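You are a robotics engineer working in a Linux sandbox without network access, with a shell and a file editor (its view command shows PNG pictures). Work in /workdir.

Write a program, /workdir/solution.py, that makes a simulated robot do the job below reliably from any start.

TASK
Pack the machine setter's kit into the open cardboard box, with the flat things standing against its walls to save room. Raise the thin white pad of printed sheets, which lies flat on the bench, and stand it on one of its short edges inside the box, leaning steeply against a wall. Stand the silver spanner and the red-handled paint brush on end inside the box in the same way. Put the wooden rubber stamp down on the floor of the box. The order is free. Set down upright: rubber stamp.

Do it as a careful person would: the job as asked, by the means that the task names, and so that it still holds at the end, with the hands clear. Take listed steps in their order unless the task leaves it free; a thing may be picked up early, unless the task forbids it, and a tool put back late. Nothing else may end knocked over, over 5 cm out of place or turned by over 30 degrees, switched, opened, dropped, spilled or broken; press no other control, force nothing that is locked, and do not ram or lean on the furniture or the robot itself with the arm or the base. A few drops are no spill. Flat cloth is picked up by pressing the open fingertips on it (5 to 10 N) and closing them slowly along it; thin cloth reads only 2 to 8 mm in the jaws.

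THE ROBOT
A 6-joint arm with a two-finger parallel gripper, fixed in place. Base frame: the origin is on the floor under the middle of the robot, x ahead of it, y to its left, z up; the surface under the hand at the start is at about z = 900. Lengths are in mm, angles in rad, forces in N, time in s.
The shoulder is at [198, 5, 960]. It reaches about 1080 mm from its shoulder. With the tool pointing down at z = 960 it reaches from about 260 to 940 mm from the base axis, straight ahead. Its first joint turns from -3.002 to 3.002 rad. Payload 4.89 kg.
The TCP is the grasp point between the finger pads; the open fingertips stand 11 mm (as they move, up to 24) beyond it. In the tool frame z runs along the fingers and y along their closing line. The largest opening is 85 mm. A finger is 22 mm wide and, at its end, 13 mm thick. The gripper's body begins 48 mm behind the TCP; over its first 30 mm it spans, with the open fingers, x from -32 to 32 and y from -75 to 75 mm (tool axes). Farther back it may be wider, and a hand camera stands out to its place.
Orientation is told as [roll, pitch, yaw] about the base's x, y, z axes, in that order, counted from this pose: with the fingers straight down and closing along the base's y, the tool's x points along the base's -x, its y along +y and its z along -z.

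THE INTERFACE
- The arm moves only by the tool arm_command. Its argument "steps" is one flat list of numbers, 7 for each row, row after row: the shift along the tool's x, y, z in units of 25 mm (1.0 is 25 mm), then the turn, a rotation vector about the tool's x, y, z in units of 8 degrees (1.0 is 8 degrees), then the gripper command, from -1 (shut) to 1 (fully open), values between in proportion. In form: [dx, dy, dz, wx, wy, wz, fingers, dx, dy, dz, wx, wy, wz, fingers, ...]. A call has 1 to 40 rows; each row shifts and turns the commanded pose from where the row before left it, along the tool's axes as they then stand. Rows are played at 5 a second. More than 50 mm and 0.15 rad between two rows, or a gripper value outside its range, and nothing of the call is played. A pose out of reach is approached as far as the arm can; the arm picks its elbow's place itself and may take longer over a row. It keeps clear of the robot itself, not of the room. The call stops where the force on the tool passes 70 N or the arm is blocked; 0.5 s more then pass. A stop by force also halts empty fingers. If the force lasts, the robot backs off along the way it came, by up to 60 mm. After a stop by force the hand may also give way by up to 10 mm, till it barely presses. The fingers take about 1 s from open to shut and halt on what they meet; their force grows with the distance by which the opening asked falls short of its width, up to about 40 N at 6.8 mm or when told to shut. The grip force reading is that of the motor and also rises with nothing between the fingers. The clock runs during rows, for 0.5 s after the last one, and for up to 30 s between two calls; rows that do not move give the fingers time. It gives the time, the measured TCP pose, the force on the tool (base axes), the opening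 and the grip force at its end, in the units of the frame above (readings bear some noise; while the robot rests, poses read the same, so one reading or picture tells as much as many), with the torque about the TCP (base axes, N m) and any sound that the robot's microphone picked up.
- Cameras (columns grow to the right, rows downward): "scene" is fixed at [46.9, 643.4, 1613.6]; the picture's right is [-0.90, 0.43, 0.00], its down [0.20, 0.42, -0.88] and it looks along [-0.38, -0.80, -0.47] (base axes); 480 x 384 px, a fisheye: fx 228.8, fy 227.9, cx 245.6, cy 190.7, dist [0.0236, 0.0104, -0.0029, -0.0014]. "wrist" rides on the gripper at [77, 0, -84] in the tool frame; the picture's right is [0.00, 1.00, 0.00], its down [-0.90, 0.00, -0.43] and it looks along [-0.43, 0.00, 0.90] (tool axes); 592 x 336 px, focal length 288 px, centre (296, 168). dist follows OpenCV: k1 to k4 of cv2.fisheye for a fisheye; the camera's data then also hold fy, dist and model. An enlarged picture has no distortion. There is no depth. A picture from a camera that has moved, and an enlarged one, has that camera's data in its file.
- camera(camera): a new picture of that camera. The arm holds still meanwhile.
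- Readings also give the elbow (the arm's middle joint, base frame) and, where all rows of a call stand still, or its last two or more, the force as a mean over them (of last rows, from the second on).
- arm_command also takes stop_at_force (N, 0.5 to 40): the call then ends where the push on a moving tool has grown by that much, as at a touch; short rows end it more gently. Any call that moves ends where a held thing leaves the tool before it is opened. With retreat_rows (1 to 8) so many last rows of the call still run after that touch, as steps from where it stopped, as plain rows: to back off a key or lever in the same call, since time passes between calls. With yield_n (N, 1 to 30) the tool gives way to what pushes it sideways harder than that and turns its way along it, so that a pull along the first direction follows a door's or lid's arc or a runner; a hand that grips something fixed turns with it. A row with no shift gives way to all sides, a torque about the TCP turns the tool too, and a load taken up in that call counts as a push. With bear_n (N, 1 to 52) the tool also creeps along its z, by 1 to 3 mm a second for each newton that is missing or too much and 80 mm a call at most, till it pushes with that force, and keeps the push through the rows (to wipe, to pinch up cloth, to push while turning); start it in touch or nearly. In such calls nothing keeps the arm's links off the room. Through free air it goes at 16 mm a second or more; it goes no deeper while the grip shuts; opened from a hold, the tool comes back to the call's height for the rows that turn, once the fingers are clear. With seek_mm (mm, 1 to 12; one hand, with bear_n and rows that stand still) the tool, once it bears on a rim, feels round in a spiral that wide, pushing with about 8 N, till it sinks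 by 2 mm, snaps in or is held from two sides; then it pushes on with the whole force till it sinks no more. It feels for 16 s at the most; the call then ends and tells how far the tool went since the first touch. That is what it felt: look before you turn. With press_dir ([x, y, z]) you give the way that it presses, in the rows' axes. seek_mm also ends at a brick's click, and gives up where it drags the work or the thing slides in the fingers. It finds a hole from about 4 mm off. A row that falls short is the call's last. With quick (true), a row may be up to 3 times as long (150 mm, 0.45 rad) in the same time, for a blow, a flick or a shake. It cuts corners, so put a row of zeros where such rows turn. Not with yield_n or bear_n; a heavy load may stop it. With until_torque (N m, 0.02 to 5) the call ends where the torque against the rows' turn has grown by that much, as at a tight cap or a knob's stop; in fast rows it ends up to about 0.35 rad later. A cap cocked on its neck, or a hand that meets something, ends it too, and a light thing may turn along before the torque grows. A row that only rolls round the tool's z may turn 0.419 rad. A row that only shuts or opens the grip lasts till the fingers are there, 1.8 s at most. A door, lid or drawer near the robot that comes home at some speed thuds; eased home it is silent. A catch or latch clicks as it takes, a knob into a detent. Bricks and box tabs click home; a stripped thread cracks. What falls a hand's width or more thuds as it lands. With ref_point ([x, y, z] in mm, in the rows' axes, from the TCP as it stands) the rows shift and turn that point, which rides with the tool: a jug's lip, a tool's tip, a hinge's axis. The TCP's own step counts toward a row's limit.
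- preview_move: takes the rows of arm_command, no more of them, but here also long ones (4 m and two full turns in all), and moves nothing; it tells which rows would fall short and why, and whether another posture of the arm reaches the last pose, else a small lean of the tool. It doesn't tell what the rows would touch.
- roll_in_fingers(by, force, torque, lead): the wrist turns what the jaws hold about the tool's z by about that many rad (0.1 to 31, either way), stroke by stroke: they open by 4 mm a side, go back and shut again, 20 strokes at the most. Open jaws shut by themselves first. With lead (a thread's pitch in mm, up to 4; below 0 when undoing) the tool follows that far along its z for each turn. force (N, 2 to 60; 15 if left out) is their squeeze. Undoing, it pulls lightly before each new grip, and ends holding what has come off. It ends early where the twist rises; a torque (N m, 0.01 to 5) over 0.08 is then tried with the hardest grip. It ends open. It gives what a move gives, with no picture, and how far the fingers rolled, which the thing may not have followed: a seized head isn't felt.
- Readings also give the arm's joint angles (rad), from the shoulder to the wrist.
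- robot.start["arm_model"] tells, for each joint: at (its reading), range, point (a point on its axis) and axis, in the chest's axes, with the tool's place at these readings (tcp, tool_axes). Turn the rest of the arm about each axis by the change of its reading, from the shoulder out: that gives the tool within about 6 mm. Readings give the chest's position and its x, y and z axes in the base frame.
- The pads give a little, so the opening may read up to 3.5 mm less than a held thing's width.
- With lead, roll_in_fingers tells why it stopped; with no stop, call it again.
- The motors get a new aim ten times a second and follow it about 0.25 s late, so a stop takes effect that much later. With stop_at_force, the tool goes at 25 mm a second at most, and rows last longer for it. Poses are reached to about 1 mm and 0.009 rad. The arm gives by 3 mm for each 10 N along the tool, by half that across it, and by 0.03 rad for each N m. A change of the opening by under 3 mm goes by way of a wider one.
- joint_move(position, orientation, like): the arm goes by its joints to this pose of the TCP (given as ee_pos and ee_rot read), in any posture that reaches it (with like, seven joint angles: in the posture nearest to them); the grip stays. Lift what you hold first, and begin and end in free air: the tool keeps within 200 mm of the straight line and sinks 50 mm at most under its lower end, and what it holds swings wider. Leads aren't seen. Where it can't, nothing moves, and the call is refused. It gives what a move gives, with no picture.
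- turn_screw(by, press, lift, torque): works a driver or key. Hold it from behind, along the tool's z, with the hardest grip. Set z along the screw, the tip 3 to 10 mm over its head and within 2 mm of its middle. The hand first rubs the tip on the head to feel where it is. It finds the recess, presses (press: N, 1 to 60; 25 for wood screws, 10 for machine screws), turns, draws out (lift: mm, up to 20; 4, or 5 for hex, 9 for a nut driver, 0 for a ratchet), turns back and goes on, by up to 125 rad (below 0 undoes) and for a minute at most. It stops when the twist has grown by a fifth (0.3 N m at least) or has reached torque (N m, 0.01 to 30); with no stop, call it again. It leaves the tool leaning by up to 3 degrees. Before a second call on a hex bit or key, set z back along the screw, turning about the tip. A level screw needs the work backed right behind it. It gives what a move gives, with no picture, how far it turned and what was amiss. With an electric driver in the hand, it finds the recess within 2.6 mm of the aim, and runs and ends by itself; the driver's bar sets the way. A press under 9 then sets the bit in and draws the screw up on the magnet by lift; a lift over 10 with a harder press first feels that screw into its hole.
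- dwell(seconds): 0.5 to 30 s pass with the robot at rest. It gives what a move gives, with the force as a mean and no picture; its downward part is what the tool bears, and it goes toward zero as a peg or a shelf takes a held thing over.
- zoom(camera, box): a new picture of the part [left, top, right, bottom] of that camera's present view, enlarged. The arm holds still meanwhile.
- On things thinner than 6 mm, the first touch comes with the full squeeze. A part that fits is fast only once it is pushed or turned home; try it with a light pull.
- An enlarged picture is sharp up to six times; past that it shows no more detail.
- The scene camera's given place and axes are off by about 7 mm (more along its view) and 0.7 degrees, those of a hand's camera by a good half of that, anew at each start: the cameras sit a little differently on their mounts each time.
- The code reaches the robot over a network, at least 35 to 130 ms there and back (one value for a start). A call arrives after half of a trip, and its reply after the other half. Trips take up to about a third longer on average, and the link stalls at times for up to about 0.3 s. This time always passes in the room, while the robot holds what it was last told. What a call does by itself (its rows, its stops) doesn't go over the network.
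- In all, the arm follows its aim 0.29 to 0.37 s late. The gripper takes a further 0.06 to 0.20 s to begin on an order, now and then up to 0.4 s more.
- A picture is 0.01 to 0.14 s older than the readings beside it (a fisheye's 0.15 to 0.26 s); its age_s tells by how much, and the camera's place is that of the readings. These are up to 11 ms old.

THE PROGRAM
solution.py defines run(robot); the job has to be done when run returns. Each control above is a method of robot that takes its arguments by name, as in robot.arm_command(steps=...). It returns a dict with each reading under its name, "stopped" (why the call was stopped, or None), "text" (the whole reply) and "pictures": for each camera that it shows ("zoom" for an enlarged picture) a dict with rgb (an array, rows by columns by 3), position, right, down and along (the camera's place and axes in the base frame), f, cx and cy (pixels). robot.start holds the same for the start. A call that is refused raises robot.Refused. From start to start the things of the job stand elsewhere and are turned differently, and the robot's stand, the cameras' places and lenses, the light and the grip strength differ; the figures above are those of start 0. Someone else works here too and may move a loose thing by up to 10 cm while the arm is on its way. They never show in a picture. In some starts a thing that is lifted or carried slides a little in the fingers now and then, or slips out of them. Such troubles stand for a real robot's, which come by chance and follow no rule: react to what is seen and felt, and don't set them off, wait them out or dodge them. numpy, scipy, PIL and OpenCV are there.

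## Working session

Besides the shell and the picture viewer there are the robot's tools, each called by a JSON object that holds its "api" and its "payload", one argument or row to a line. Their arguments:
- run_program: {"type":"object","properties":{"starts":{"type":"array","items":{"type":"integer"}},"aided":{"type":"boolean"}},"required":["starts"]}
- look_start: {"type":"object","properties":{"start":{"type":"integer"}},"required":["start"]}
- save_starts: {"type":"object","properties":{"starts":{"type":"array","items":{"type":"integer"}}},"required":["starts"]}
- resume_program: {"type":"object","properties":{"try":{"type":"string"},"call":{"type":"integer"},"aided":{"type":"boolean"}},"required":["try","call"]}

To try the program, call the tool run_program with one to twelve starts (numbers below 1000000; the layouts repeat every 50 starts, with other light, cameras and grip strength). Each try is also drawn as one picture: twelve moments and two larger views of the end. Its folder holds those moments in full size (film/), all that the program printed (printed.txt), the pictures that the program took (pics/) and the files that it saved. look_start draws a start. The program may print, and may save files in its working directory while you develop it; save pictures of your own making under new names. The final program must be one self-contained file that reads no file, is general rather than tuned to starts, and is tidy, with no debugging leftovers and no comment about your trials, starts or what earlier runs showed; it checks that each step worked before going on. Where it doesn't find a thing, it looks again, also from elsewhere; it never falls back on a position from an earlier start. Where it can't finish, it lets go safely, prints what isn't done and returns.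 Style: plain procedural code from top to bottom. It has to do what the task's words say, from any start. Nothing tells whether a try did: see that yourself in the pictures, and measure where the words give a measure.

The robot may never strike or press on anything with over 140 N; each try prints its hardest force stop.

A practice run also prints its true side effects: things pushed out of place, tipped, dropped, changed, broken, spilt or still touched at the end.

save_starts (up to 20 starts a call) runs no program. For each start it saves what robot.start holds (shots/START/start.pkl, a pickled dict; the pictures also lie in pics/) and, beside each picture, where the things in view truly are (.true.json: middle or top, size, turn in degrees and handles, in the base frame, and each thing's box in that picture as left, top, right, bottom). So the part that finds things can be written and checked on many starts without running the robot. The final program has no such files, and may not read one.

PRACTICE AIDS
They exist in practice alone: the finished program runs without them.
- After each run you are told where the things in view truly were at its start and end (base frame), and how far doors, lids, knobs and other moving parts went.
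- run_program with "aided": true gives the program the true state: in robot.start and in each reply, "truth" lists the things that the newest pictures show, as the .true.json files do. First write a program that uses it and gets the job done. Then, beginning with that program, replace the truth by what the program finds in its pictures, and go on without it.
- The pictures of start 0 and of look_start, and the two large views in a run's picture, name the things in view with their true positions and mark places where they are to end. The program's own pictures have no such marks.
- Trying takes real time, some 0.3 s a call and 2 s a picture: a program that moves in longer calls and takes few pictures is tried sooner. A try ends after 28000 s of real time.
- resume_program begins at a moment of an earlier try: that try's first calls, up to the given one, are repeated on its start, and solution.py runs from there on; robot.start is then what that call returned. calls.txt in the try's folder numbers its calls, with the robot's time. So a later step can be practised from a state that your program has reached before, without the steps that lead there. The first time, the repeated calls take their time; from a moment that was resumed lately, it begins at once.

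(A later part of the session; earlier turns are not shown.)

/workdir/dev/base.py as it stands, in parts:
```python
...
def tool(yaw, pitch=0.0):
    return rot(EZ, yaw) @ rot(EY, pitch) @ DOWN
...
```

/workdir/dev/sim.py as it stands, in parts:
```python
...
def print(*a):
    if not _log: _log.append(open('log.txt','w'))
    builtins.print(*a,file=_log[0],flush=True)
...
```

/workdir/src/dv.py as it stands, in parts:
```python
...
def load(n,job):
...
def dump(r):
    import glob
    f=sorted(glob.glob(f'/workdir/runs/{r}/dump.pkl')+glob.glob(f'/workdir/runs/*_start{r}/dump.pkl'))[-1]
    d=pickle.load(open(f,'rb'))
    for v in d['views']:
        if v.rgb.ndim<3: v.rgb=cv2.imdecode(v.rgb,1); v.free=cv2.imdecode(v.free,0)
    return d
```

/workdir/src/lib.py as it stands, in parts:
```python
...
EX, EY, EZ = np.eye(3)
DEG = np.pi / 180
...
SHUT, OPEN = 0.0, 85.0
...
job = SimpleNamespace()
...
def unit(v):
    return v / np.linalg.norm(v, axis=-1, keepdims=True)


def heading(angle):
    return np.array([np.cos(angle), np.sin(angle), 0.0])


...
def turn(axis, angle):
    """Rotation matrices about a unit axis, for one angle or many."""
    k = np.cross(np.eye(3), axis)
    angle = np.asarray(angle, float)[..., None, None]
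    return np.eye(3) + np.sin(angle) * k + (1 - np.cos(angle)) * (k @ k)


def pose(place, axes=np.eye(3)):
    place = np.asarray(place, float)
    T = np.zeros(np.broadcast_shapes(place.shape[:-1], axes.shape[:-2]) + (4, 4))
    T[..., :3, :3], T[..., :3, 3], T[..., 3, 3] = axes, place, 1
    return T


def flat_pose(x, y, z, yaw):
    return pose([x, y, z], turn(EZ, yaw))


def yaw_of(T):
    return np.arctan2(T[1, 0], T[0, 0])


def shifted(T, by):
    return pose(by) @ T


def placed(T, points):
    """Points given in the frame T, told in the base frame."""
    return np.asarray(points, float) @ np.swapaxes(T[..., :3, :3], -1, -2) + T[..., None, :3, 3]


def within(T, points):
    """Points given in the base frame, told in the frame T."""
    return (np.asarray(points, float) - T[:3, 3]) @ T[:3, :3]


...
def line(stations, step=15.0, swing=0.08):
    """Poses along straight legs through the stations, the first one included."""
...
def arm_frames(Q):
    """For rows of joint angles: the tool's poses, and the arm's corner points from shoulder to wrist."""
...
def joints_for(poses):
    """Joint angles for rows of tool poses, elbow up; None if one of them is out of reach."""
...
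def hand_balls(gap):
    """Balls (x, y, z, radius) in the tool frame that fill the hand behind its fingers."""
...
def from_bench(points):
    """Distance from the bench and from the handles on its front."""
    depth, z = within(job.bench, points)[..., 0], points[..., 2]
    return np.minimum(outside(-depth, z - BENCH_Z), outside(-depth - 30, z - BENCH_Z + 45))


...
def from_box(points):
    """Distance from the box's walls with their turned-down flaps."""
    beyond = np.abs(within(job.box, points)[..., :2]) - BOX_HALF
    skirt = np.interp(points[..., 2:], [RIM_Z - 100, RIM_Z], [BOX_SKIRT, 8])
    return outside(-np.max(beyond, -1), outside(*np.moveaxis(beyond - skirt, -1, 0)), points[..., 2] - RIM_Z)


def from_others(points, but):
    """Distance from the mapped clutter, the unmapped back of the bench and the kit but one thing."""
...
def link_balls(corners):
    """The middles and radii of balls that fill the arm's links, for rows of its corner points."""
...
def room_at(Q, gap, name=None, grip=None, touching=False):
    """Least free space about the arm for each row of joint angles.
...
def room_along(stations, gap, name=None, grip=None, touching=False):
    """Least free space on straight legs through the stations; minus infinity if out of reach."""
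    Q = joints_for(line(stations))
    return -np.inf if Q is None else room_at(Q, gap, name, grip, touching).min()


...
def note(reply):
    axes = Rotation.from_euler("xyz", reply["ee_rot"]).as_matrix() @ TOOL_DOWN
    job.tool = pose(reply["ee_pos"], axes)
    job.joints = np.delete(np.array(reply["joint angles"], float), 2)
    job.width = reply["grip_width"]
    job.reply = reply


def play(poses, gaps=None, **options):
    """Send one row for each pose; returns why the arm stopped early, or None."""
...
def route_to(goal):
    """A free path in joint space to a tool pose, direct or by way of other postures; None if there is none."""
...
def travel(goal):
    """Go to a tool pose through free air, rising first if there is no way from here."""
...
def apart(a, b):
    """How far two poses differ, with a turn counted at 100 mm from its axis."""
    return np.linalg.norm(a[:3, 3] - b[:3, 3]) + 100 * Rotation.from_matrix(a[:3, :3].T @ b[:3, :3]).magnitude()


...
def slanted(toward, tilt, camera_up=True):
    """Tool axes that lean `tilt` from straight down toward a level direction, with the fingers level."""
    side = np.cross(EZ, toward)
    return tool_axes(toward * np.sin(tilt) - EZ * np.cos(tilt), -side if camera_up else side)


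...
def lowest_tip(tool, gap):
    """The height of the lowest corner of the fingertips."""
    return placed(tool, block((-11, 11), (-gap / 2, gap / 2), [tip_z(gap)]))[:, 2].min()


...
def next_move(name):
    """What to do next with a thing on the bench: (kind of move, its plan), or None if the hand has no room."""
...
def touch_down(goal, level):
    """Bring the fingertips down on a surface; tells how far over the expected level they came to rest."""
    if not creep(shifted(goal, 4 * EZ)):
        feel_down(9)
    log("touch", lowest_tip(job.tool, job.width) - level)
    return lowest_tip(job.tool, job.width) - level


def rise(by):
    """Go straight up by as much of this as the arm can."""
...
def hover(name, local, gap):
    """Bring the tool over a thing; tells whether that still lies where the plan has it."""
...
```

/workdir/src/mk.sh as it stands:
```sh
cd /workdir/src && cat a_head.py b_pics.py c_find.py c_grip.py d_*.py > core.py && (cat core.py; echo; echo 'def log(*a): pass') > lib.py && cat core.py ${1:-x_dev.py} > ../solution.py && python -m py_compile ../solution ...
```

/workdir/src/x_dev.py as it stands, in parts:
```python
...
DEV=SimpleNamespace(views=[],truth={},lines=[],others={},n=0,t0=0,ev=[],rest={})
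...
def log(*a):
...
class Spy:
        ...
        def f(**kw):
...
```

View /workdir/tmp.png

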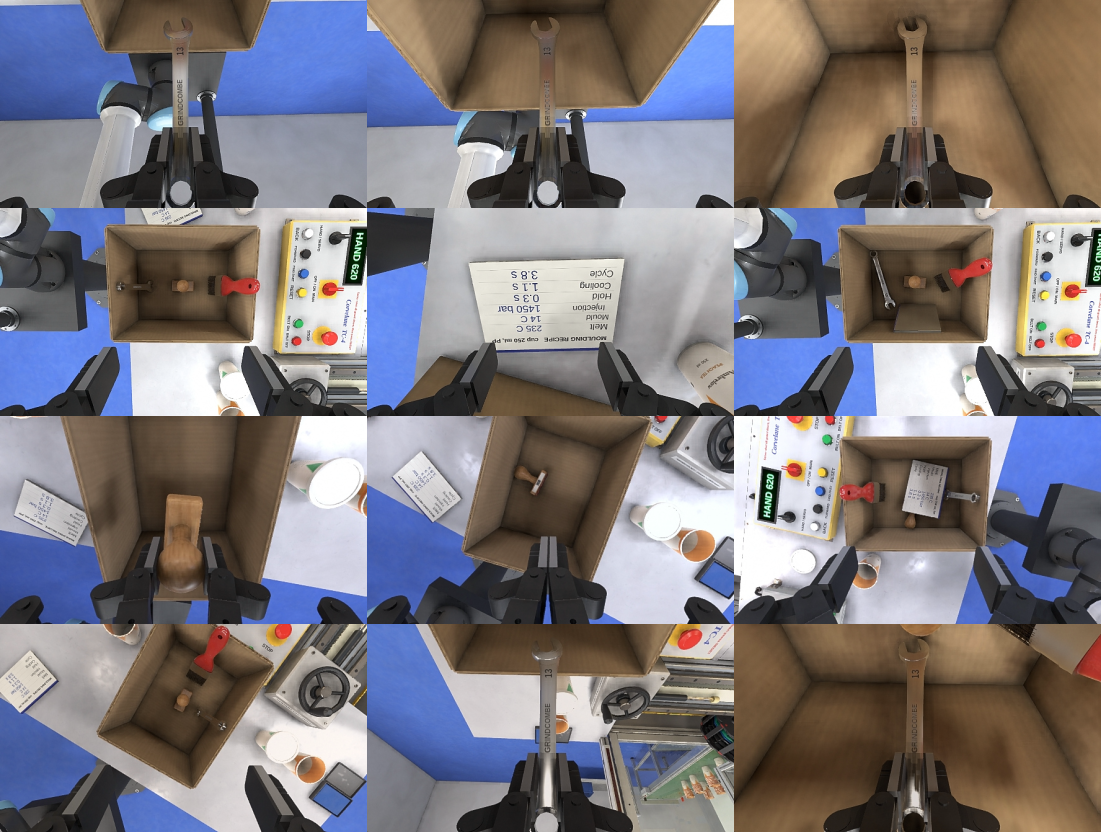

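```bash
cd /workdir && sed -n '/506.6 move pad/,/move pad pinch/p' runs/023_start130/log.txt | cut -c1-220; sed -n 214,228p runs/023_start130/calls.txt | cut -c1-200; ls runs/023_start130/film; cd src; cat > t22.py <<'E'
from dv import *
from lib import *
d=dump('130'); s=pickle.load(open('/workdir/runs/023_start130/state215.pkl','rb')); job.__dict__.update(s)
k,p=next_move('pad'); print(k,p.gap,p.press.round(2),[w[:3,3].round() for w in p.way],[round(np.degrees(yaw_of(w))) for w in p.way])
st=list(line(p.way)@p.press); print(room_at(joints_for(np.array(st)),p.gap,'pad',None,True).round())
for n in (69,70): v=d['views'][n]; print(v.tool.round(2),{k:(t.get('centre',t.get('top')),t['yaw']) for k,t in v.tr.items()})
E
python t22.py
```

```text
 506.6 move pad slide call215
 513.1 spot pad 0.98 [507.8 162.0 903.0 y-156.1] err [-0.7  0.3] -0.1 tilt 0 pic69
 520.3 touch 0.02
 527.2 call223 STOP stopped in row 1: the held thing left the tool; the commanded pose is now the measured one [] rows 1 p [403.9, 284.7, 924.4] w 71.8 held None since 87.6
 530.8 MOVED pad [507. 162. 903.] -156.00 -> [406. 285. 903.] 180.00 tilt 0 pic70
 530.8 MOVED box [ 543.  -53. 1000.] 0.00 -> [ 521.  -38. 1000.] -1.00 tilt 0 pic70
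 530.8 MOVED spanner [434. -51. 991.] 0.00 -> [421. -16. 910.] -74.00 tilt 1 pic70
 530.8 MOVED brush [ 644.  -48. 1014.] 180.00 -> [ 615.  -14. 1012.] -152.00 tilt 72 pic70
 530.8 MOVED stamp [543. -49. 945.] -1.00 -> [515. -24. 945.] -6.00 tilt 0 pic70
 530.8 spot pad 0.90 [406.4 284.2 903.0 y179.5] err [-0.4  0.8] -0.5 tilt 0 pic70
 530.8 move pad pinch call226
214 506.6 s arm_command
215 506.7 s camera
216 513.1 s arm_command
217 513.2 s camera
218 514.4 s arm_command
219 518.0 s arm_command
220 520.3 s arm_command
221 521.9 s arm_command
222 526.1 s arm_command
223 527.2 s arm_command
224 528.2 s arm_command
225 530.8 s arm_command
226 530.9 s camera
227 534.5 s arm_command
228 534.7 s camera
00_0s.png
01_25s.png
02_80s.png
03_115s.png
04_146s.png
05_189s.png
06_267s.png
07_346s.png
08_433s.png
09_535s.png
10_665s.png
11_814s.png
slide 72.0 [[-0.   -1.   -0.    0.  ]
 [-1.    0.   -0.    0.  ]
 [ 0.    0.   -1.   18.44]
 [ 0.    0.    0.    1.  ]] [array([507., 162., 903.]), array([405., 285., 903.])] [-158, 180]
[16. 15. 15. 15. 16. 17. 20. 24. 29. 36. 41. 41.]
[[-3.800e-01  9.200e-01  0.000e+00  5.067e+02]
 [ 9.200e-01  3.800e-01  0.000e+00  1.624e+02]
 [ 0.000e+00  0.000e+00 -1.000e+00  9.929e+02]
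 [ 0.000e+00  0.000e+00  0.000e+00  1.000e+00]] {'pad': ([507.0, 162.0, 903.0], -156.0), 'box': ([543.0, -53.0, 1000.0], 0.0), 'spanner': ([434.0, -51.0, 991.0], 0.0), 'brush': ([644.0, -48.0, 1014.0], 180.0), 'stamp': ([543.0, -49.0, 945.0], -1.0)}
[[-0.0000e+00  1.0000e+00  1.0000e-02  4.0660e+02]
 [ 1.0000e+00  0.0000e+00  0.0000e+00  2.8610e+02]
 [ 0.0000e+00  1.0000e-02 -1.0000e+00  1.0531e+03]
 [ 0.0000e+00  0.0000e+00  0.0000e+00  1.0000e+00]] {'pad': ([406.0, 285.0, 903.0], 180.0), 'box': ([521.0, -38.0, 1000.0], -1.0), 'spanner': ([421.0, -16.0, 910.0], -74.0), 'brush': ([615.0, -14.0, 1012.0], -152.0), 'stamp': ([515.0, -24.0, 945.0], -6.0)}
```

```bash
cd /workdir/src && cat > x_res.py <<'E'

def _run(robot):
    job.__dict__.update(pickle.load(open('/workdir/runs/023_start130/state215.pkl','rb')),robot=robot); note(robot.start)
    def bx(tag):
        r=robot.camera(camera='scene'); t=[t for t in r['truth'] if t['name']=='open cardboard box']
        Q=job.joints[None]; l,rad=link_balls(arm_frames(Q)[1]); f=from_box(l)[0]-rad
        log(tag,t[0]['centre'] if t else None,t[0]['tilt'] if t else None,job.tool[:3,3],job.reply['ft_force'],f.min(),f.argmin(),l[0,f.argmin()])
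        return r
    k,plan=next_move('pad'); name='pad'
    hover(name, plan.press, plan.gap); bx('hover')
    start = job.things[name]
    touch_down(start @ plan.press, lowest_tip(start @ plan.press, plan.gap)); r=bx('down')
    p=r['pictures']['scene']; w=np.array([p['right'],p['down'],p['along']])@(np.array([450,20,1130])-p['position']); th=np.arctan2(np.hypot(*w[:2]),w[2]); uv=np.array([p['cx'],p['cy']])+p['f']*th*unit(w[:2])
    robot.zoom(camera='scene',box=[int(uv[0]-45),int(uv[1]-36),int(uv[0]+45),int(uv[1]+36)])
    push = dict(bear_n=12, press_dir=list(-job.aim[2, :3]))
    play([job.aim] * 4, **push); bx('press')
    poses = line([start] + plan.way[1:], 10, 0.05)[1:] @ plan.press
    for part in np.array_split(poses, 6):
        part[:, 2, 3] = job.aim[2, 3]
        play(part, **dict(push, press_dir=list(-job.aim[2, :3]))); bx('slide')
    rise(12); rise(120); bx('up')
    print('\n'.join(DEV.lines))
E
cat x_dev.py x_res.py > /tmp/x.py; sh mk.sh /tmp/x.py
```

```text
(no output)
```

{"api": "resume_program", "payload": {
  "try": "023_start130",
  "call": 215,
  "aided": true
}}

```text
start 130: the program ran to its end; ended at 530 s after 26 calls; force stops 0; side effects: none; picture: runs/024_start130/film.png
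truly, at the start (base frame, mm): pad of moulding recipe sheets middle [507.0, 162.0, 903.0], turned -156.0 degrees; open cardboard box middle [543.0, -53.0, 1000.0], turned 0.0 degrees; spanner middle [516.0, 722.0, 904.0], turned 10.0 degrees; paint brush middle [501.0, 377.0, 908.0], turned -86.0 degrees; rubber stamp middle [439.0, -594.0, 939.0], turned 0.0 degrees; carton top [541.0, -50.0, 906.0], turned 0.0 degrees
truly, at the end (base frame, mm): pad of moulding recipe sheets middle [405.0, 282.0, 903.0], turned -179.0 degrees; open cardboard box middle [529.0, -30.0, 1000.0], turned 3.0 degrees; paint brush middle [560.0, 45.0, 970.0], turned -166.0 degrees; rubber stamp middle [445.0, -6.0, 945.0], turned 14.0 degrees; plastic cup middle [706.0, 170.0, 953.0], turned -105.0 degrees; green test key middle [780.0, 350.0, 947.0], slid to -0.0 (shut 0.0, open 3.0); cracked cup middle [791.0, 250.0, 953.0], turned -85.0 degrees
truly, parts that move: tester ram slides from 0 (shut) to 58 (open) mm: 0 at the start, 0 to 0 on the way, 0 at the end; feed handwheel turns from 0 (shut) to 360 (open) degrees: -0 at the start, -0 to -0 on the way, -0 at the end; white back key slides from 0 (shut) to 3 (open) mm: -0 at the start, -0 to -0 on the way, -0 at the end; red emergency stop button slides from 0 (shut) to 6 (open) mm: 0 at the start, 0 to 0 on the way, 0 at the end; top drawer slides from 0 (shut) to 360 (open) mm: 0 at the start, 0 to 0 on the way, 0 at the end; blue air valve turns from 0 (shut) to 90 (open) degrees: 0 at the start, 0 to 0 on the way, 0 at the end; middle drawer slides from 0 (shut) to 360 (open) mm: 0 at the start, 0 to 0 on the way, 0 at the end; black forward key slides from 0 (shut) to 3 (open) mm: -0 at the start, -0 to -0 on the way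, -0 at the end
 507.1 spot pad 0.98 [507.5 163.7 903.0 y-156.7] err [-1.1 -1.4] -0.7 tilt 0 pic0
 508.5 hover [543.0, -53.0, 1000.0] 0 [506.9 163.5 991.1] [-0.8, -0.7, -0.5] 85.09 24 [ 415.5   23.1 1233. ]
 514.4 touch -0.08
 514.4 down [543.0, -53.0, 1000.0] 0 [507.5 163.9 921.4] [0.0, -0.3, 0.4] 15.62 24 [ 416.1   23.5 1163.3]
 516.3 press [543.0, -53.0, 1000.0] 0 [507.9 164.2 920.9] [-2.2, -0.5, 12.2] 16.01 24 [ 417.5   24.3 1163.5]
 517.9 slide [538.0, -46.0, 1009.0] 4 [490.2 185.5 921.3] [1.7, -3.0, 9.9] 14.80 24 [ 406.9   41.8 1162.8]
 519.4 slide [531.0, -36.0, 1026.0] 10 [469.5 208.8 921. ] [3.3, -2.4, 12.2] 15.10 24 [ 394.    59.1 1162.6]
 520.9 slide [524.0, -31.0, 1008.0] 5 [449.3 232.6 920.9] [0.2, -2.3, 10.6] 19.95 24 [ 382.9   78.7 1162.2]
 522.4 slide [529.0, -30.0, 1000.0] 0 [431.1 255.  920.8] [2.3, -2.7, 13.3] 30.45 24 [ 374.5   98.  1162.2]
 523.8 slide [529.0, -30.0, 1000.0] 0 [417.7 270.7 921.1] [2.2, -2.1, 11.7] 40.32 24 [ 367.7  110.9 1162.6]
 525.1 slide [529.0, -30.0, 1000.0] 0 [405.1 284.6 921. ] [1.3, -2.5, 11.7] 50.17 24 [ 363.4  123.3 1163.2]
 526.3 call23 STOP stopped in row 1: the held thing left the tool; the commanded pose is now the measured one [] rows 1 p [404.0, 285.6, 923.3] w 72.7 held None since 526.3
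 529.9 up [529.0, -30.0, 1000.0] 0 [ 404.3  284.8 1052.9] [0.2, -0.8, -0.4] 160.29 24 [ 361.3  122.8 1294. ]
3 packed
```

```bash
cd /workdir && ls runs/024_start130/pics | head -40; f=$(ls runs/024_start130/pics/*zoom*.png | head -1); python -c "
import cv2,sys
im=cv2.imread('$f'); print(im.shape); cv2.imwrite('tmp.png',cv2.resize(im,None,fx=2,fy=2,interpolation=cv2.INTER_CUBIC))"
```

```text
252_wrist.json
252_wrist.png
254_wrist.json
254_wrist.png
256_scene.json
256_scene.png
259_scene.json
259_scene.png
260_zoom.json
260_zoom.png
262_scene.json
262_scene.png
264_scene.json
264_scene.png
266_scene.json
266_scene.png
268_scene.json
268_scene.png
270_scene.json
270_scene.png
272_scene.json
272_scene.png
274_scene.json
274_scene.png
278_scene.json
278_scene.png
(480, 480, 3)
```

View /workdir/tmp.png

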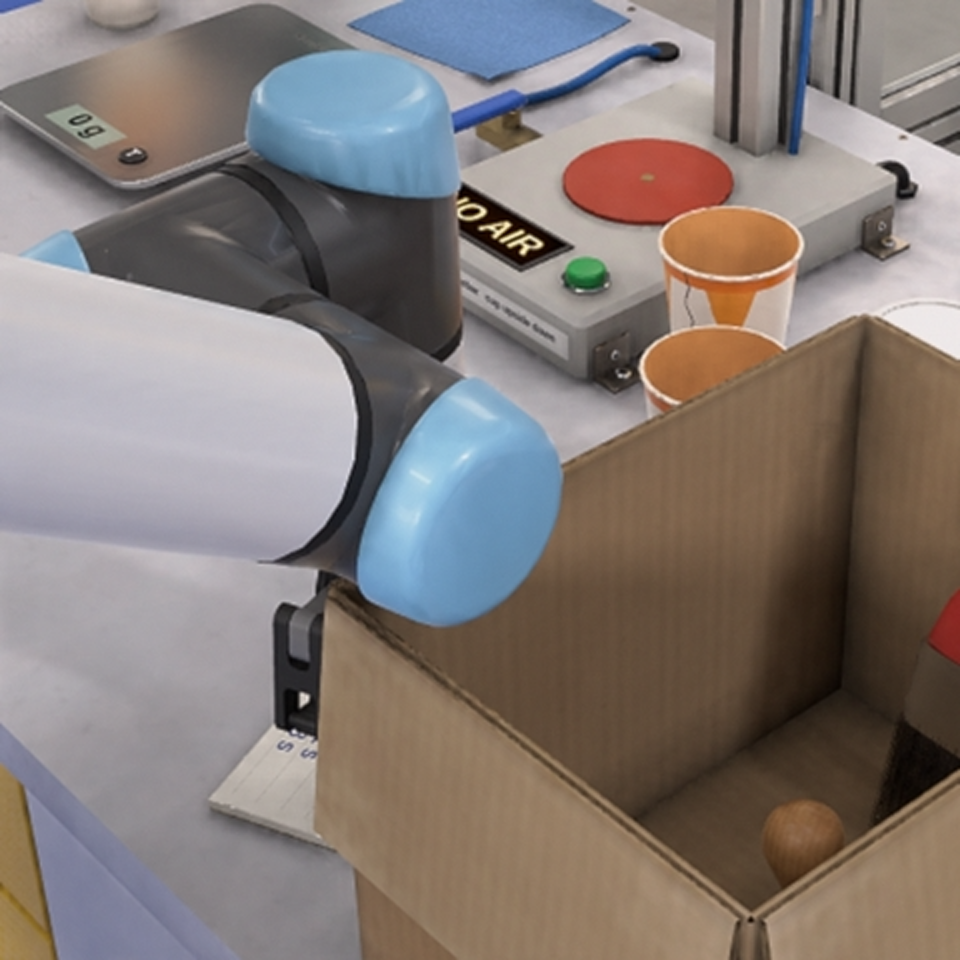

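```bash
cd /workdir/src && ls ../runs/023_start130/state*.pkl | head -30 | tr '\n' ' '; grep -m1 "move stamp" ../runs/023_start130/log.txt; cat > x_probe.py <<'E'

def _run(robot):
    import glob,re
    f=min(glob.glob('/workdir/runs/023_start130/state*.pkl'),key=lambda f:int(re.findall(r'\d+',f)[-1]))
    job.__dict__.update(pickle.load(open(f,'rb')),robot=robot); note(robot.start); job.aim=job.tool; job.gap=SHUT
    rng=np.random.default_rng(5); out=[]
    def tb(r):
        t=[t for t in r['truth'] if t['name']=='open cardboard box'][0]; c=[t for t in r['truth'] if t['name']=='carton']
        return flat_pose(*t['centre'][:2],900,t['yaw']*DEG)@pose(OFF),t
    r=robot.camera(camera='scene'); OFF=np.zeros(3); b,_=tb(r); OFF=within(b,job.box[:3,3]); print(OFF)
    link=np.repeat(np.arange(6),[10,4,10,4,3,14])
    def dist(T):
        Q=joints_for(T[None])
        if Q is None: return None
        l,rad=link_balls(arm_frames(Q)[1]); return from_box(l)[0]-rad
    targets=[(23,24,25),(25,26,27),(28,29,30),(17,18,19,20,21),(23,24),(27,28),tuple(range(3,10))+tuple(range(35,45))]*6
    for tg in targets:
        job.box,t0=tb(robot.camera(camera='scene'))
        for _ in range(6000):
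            p=job.box[:3,3]+[rng.uniform(-350,450),rng.uniform(-500,500),rng.uniform(40,330)]
            T=pose(p,slanted(heading(rng.uniform(-np.pi,np.pi)),rng.uniform(0,80)*DEG)@turn(EZ,rng.uniform(-3,3)))
            d=dist(T)
            if d is None or d.argmin() not in tg or not 32<d.min()<50: continue
            hb=hand_balls(0); P=placed(T,hb[:,:3])
            if (from_box(P)-hb[:,3]).min()<d.min()+25 or room_along([T],0)<d.min()-1 or (from_bench(P)-hb[:,3]).min()<60 or (from_others(P,None)-hb[:,3]).min()<55: continue
            if route_to(T) is not None: break
        else: continue
        try: travel(T)
        except Setback: continue
        b0=tb(job.reply)[0]; hit=None
        for k in range(22):
            ds=[dist(shifted(job.aim,e)) for e in (0*EX,2*EX,2*EY,2*EZ)]
            if any(x is None for x in ds): break
            g=np.array([x.min()-ds[0].min() for x in ds[1:]])/2
            if np.linalg.norm(g)<0.1 or ds[0].min()<-14: hit='none'; break
            goal=shifted(job.aim,-unit(g)*min(2.5/np.linalg.norm(g),8)); st=play([goal,goal]); b,t=tb(job.reply)
            if apart(b,b0)>1.5 or t['tilt']>0: hit='moved'; break
            if st or np.linalg.norm(goal[:3,3]-job.tool[:3,3])>2.5: hit='blocked'; break
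        l,rad=link_balls(arm_frames(job.joints[None])[1]); d=from_box(l)[0]-rad
        out.append((job.joints,b0,b,hit)); print(hit,d.argmin(),round(d.min(),1),np.round(job.reply['ft_force']))
        pickle.dump(out,open('probe.pkl','wb'))
        play(line([job.aim,T],8)[1:])
E
cat x_dev.py x_probe.py > /tmp/x.py; sh mk.sh /tmp/x.py
```

```text
../runs/023_start130/state104.pkl ../runs/023_start130/state106.pkl ../runs/023_start130/state111.pkl ../runs/023_start130/state113.pkl ../runs/023_start130/state118.pkl ../runs/023_start130/state120.pkl ../runs/023_start130/state123.pkl ../runs/023_start130/state131.pkl ../runs/023_start130/state144.pkl ../runs/023_start130/state146.pkl ../runs/023_start130/state151.pkl ../runs/023_start130/state153.pkl ../runs/023_start130/state158.pkl ../runs/023_start130/state160.pkl ../runs/023_start130/state165.pkl ../runs/023_start130/state167.pkl ../runs/023_start130/state170.pkl ../runs/023_start130/state178.pkl ../runs/023_start130/state191.pkl ../runs/023_start130/state193.pkl ../runs/023_start130/state198.pkl ../runs/023_start130/state200.pkl ../runs/023_start130/state205.pkl ../runs/023_start130/state215.pkl ../runs/023_start130/state226.pkl ../runs/023_start130/state234.pkl ../runs/023_start130/state240.pkl ../runs/023_start130/state289.pkl ../runs/023_start130/state324.pkl ../runs/023_start130/state34.pkl   73.9 move stamp take call34
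```

```bash
cd /workdir; ls; ls src; wc -l src/[a-d]_*.py src/x_*.py; cat src/mk.sh; cat src/x_probe.py
```

```text
__pycache__
data
dev
pics
runs
shots
sol_015.py
solution.py
src
start0
tmp.png
tmp_mast.png
a_head.py
b_pics.py
c_find.py
c_grip.py
core.py
d_1know.py
d_2plan.py
d_3act.py
dv.py
ed.py
lib.py
mk.sh
prep.py
st.py
t.py
t10.py
t11.py
t12.py
t13.py
t14.py
t15.py
t16.py
t17.py
t18.py
t19.py
t20.py
t21.py
t22.py
t3.py
t4.py
t5.py
t6.py
t7.py
t8.py
t9.py
v1.py
v2.py
v3.py
v4.py
v5.py
v6.py
v7.py
v8.py
v9.py
x_dev.py
x_drift.py
x_mast.py
x_prev.py
x_probe.py
x_res.py
x_survey.py
  477 src/a_head.py
  227 src/b_pics.py
  237 src/c_find.py
  114 src/c_grip.py
  169 src/d_1know.py
  306 src/d_2plan.py
  262 src/d_3act.py
   79 src/x_dev.py
   17 src/x_drift.py
   20 src/x_mast.py
   22 src/x_prev.py
   42 src/x_probe.py
   22 src/x_res.py
   14 src/x_survey.py
 2008 total
cd /workdir/src && cat a_head.py b_pics.py c_find.py c_grip.py d_*.py > core.py && (cat core.py; echo; echo 'def log(*a): pass') > lib.py && cat core.py ${1:-x_dev.py} > ../solution.py && python -m py_compile ../solution.py

def _run(robot):
    import glob,re
    f=min(glob.glob('/workdir/runs/023_start130/state*.pkl'),key=lambda f:int(re.findall(r'\d+',f)[-1]))
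    job.__dict__.update(pickle.load(open(f,'rb')),robot=robot); note(robot.start); job.aim=job.tool; job.gap=SHUT
    rng=np.random.default_rng(5); out=[]
    def tb(r):
        t=[t for t in r['truth'] if t['name']=='open cardboard box'][0]; c=[t for t in r['truth'] if t['name']=='carton']
        return flat_pose(*t['centre'][:2],900,t['yaw']*DEG)@pose(OFF),t
    r=robot.camera(camera='scene'); OFF=np.zeros(3); b,_=tb(r); OFF=within(b,job.box[:3,3]); print(OFF)
    link=np.repeat(np.arange(6),[10,4,10,4,3,14])
    def dist(T):
        Q=joints_for(T[None])
        if Q is None: return None
        l,rad=link_balls(arm_frames(Q)[1]); return from_box(l)[0]-rad
    targets=[(23,24,25),(25,26,27),(28,29,30),(17,18,19,20,21),(23,24),(27,28),tuple(range(3,10))+tuple(range(35,45))]*6
    for tg in targets:
        job.box,t0=tb(robot.camera(camera='scene'))
        for _ in range(6000):
            p=job.box[:3,3]+[rng.uniform(-350,450),rng.uniform(-500,500),rng.uniform(40,330)]
            T=pose(p,slanted(heading(rng.uniform(-np.pi,np.pi)),rng.uniform(0,80)*DEG)@turn(EZ,rng.uniform(-3,3)))
            d=dist(T)
            if d is None or d.argmin() not in tg or not 32<d.min()<50: continue
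            hb=hand_balls(0); P=placed(T,hb[:,:3])
            if (from_box(P)-hb[:,3]).min()<d.min()+25 or room_along([T],0)<d.min()-1 or (from_bench(P)-hb[:,3]).min()<60 or (from_others(P,None)-hb[:,3]).min()<55: continue
            if route_to(T) is not None: break
        else: continue
        try: travel(T)
        except Setback: continue
        b0=tb(job.reply)[0]; hit=None
        for k in range(22):
            ds=[dist(shifted(job.aim,e)) for e in (0*EX,2*EX,2*EY,2*EZ)]
            if any(x is None for x in ds): break
            g=np.array([x.min()-ds[0].min() for x in ds[1:]])/2
            if np.linalg.norm(g)<0.1 or ds[0].min()<-14: hit='none'; break
            goal=shifted(job.aim,-unit(g)*min(2.5/np.linalg.norm(g),8)); st=play([goal,goal]); b,t=tb(job.reply)
            if apart(b,b0)>1.5 or t['tilt']>0: hit='moved'; break
            if st or np.linalg.norm(goal[:3,3]-job.tool[:3,3])>2.5: hit='blocked'; break
        l,rad=link_balls(arm_frames(job.joints[None])[1]); d=from_box(l)[0]-rad
        out.append((job.joints,b0,b,hit)); print(hit,d.argmin(),round(d.min(),1),np.round(job.reply['ft_force']))
        pickle.dump(out,open('probe.pkl','wb'))
        play(line([job.aim,T],8)[1:])
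```

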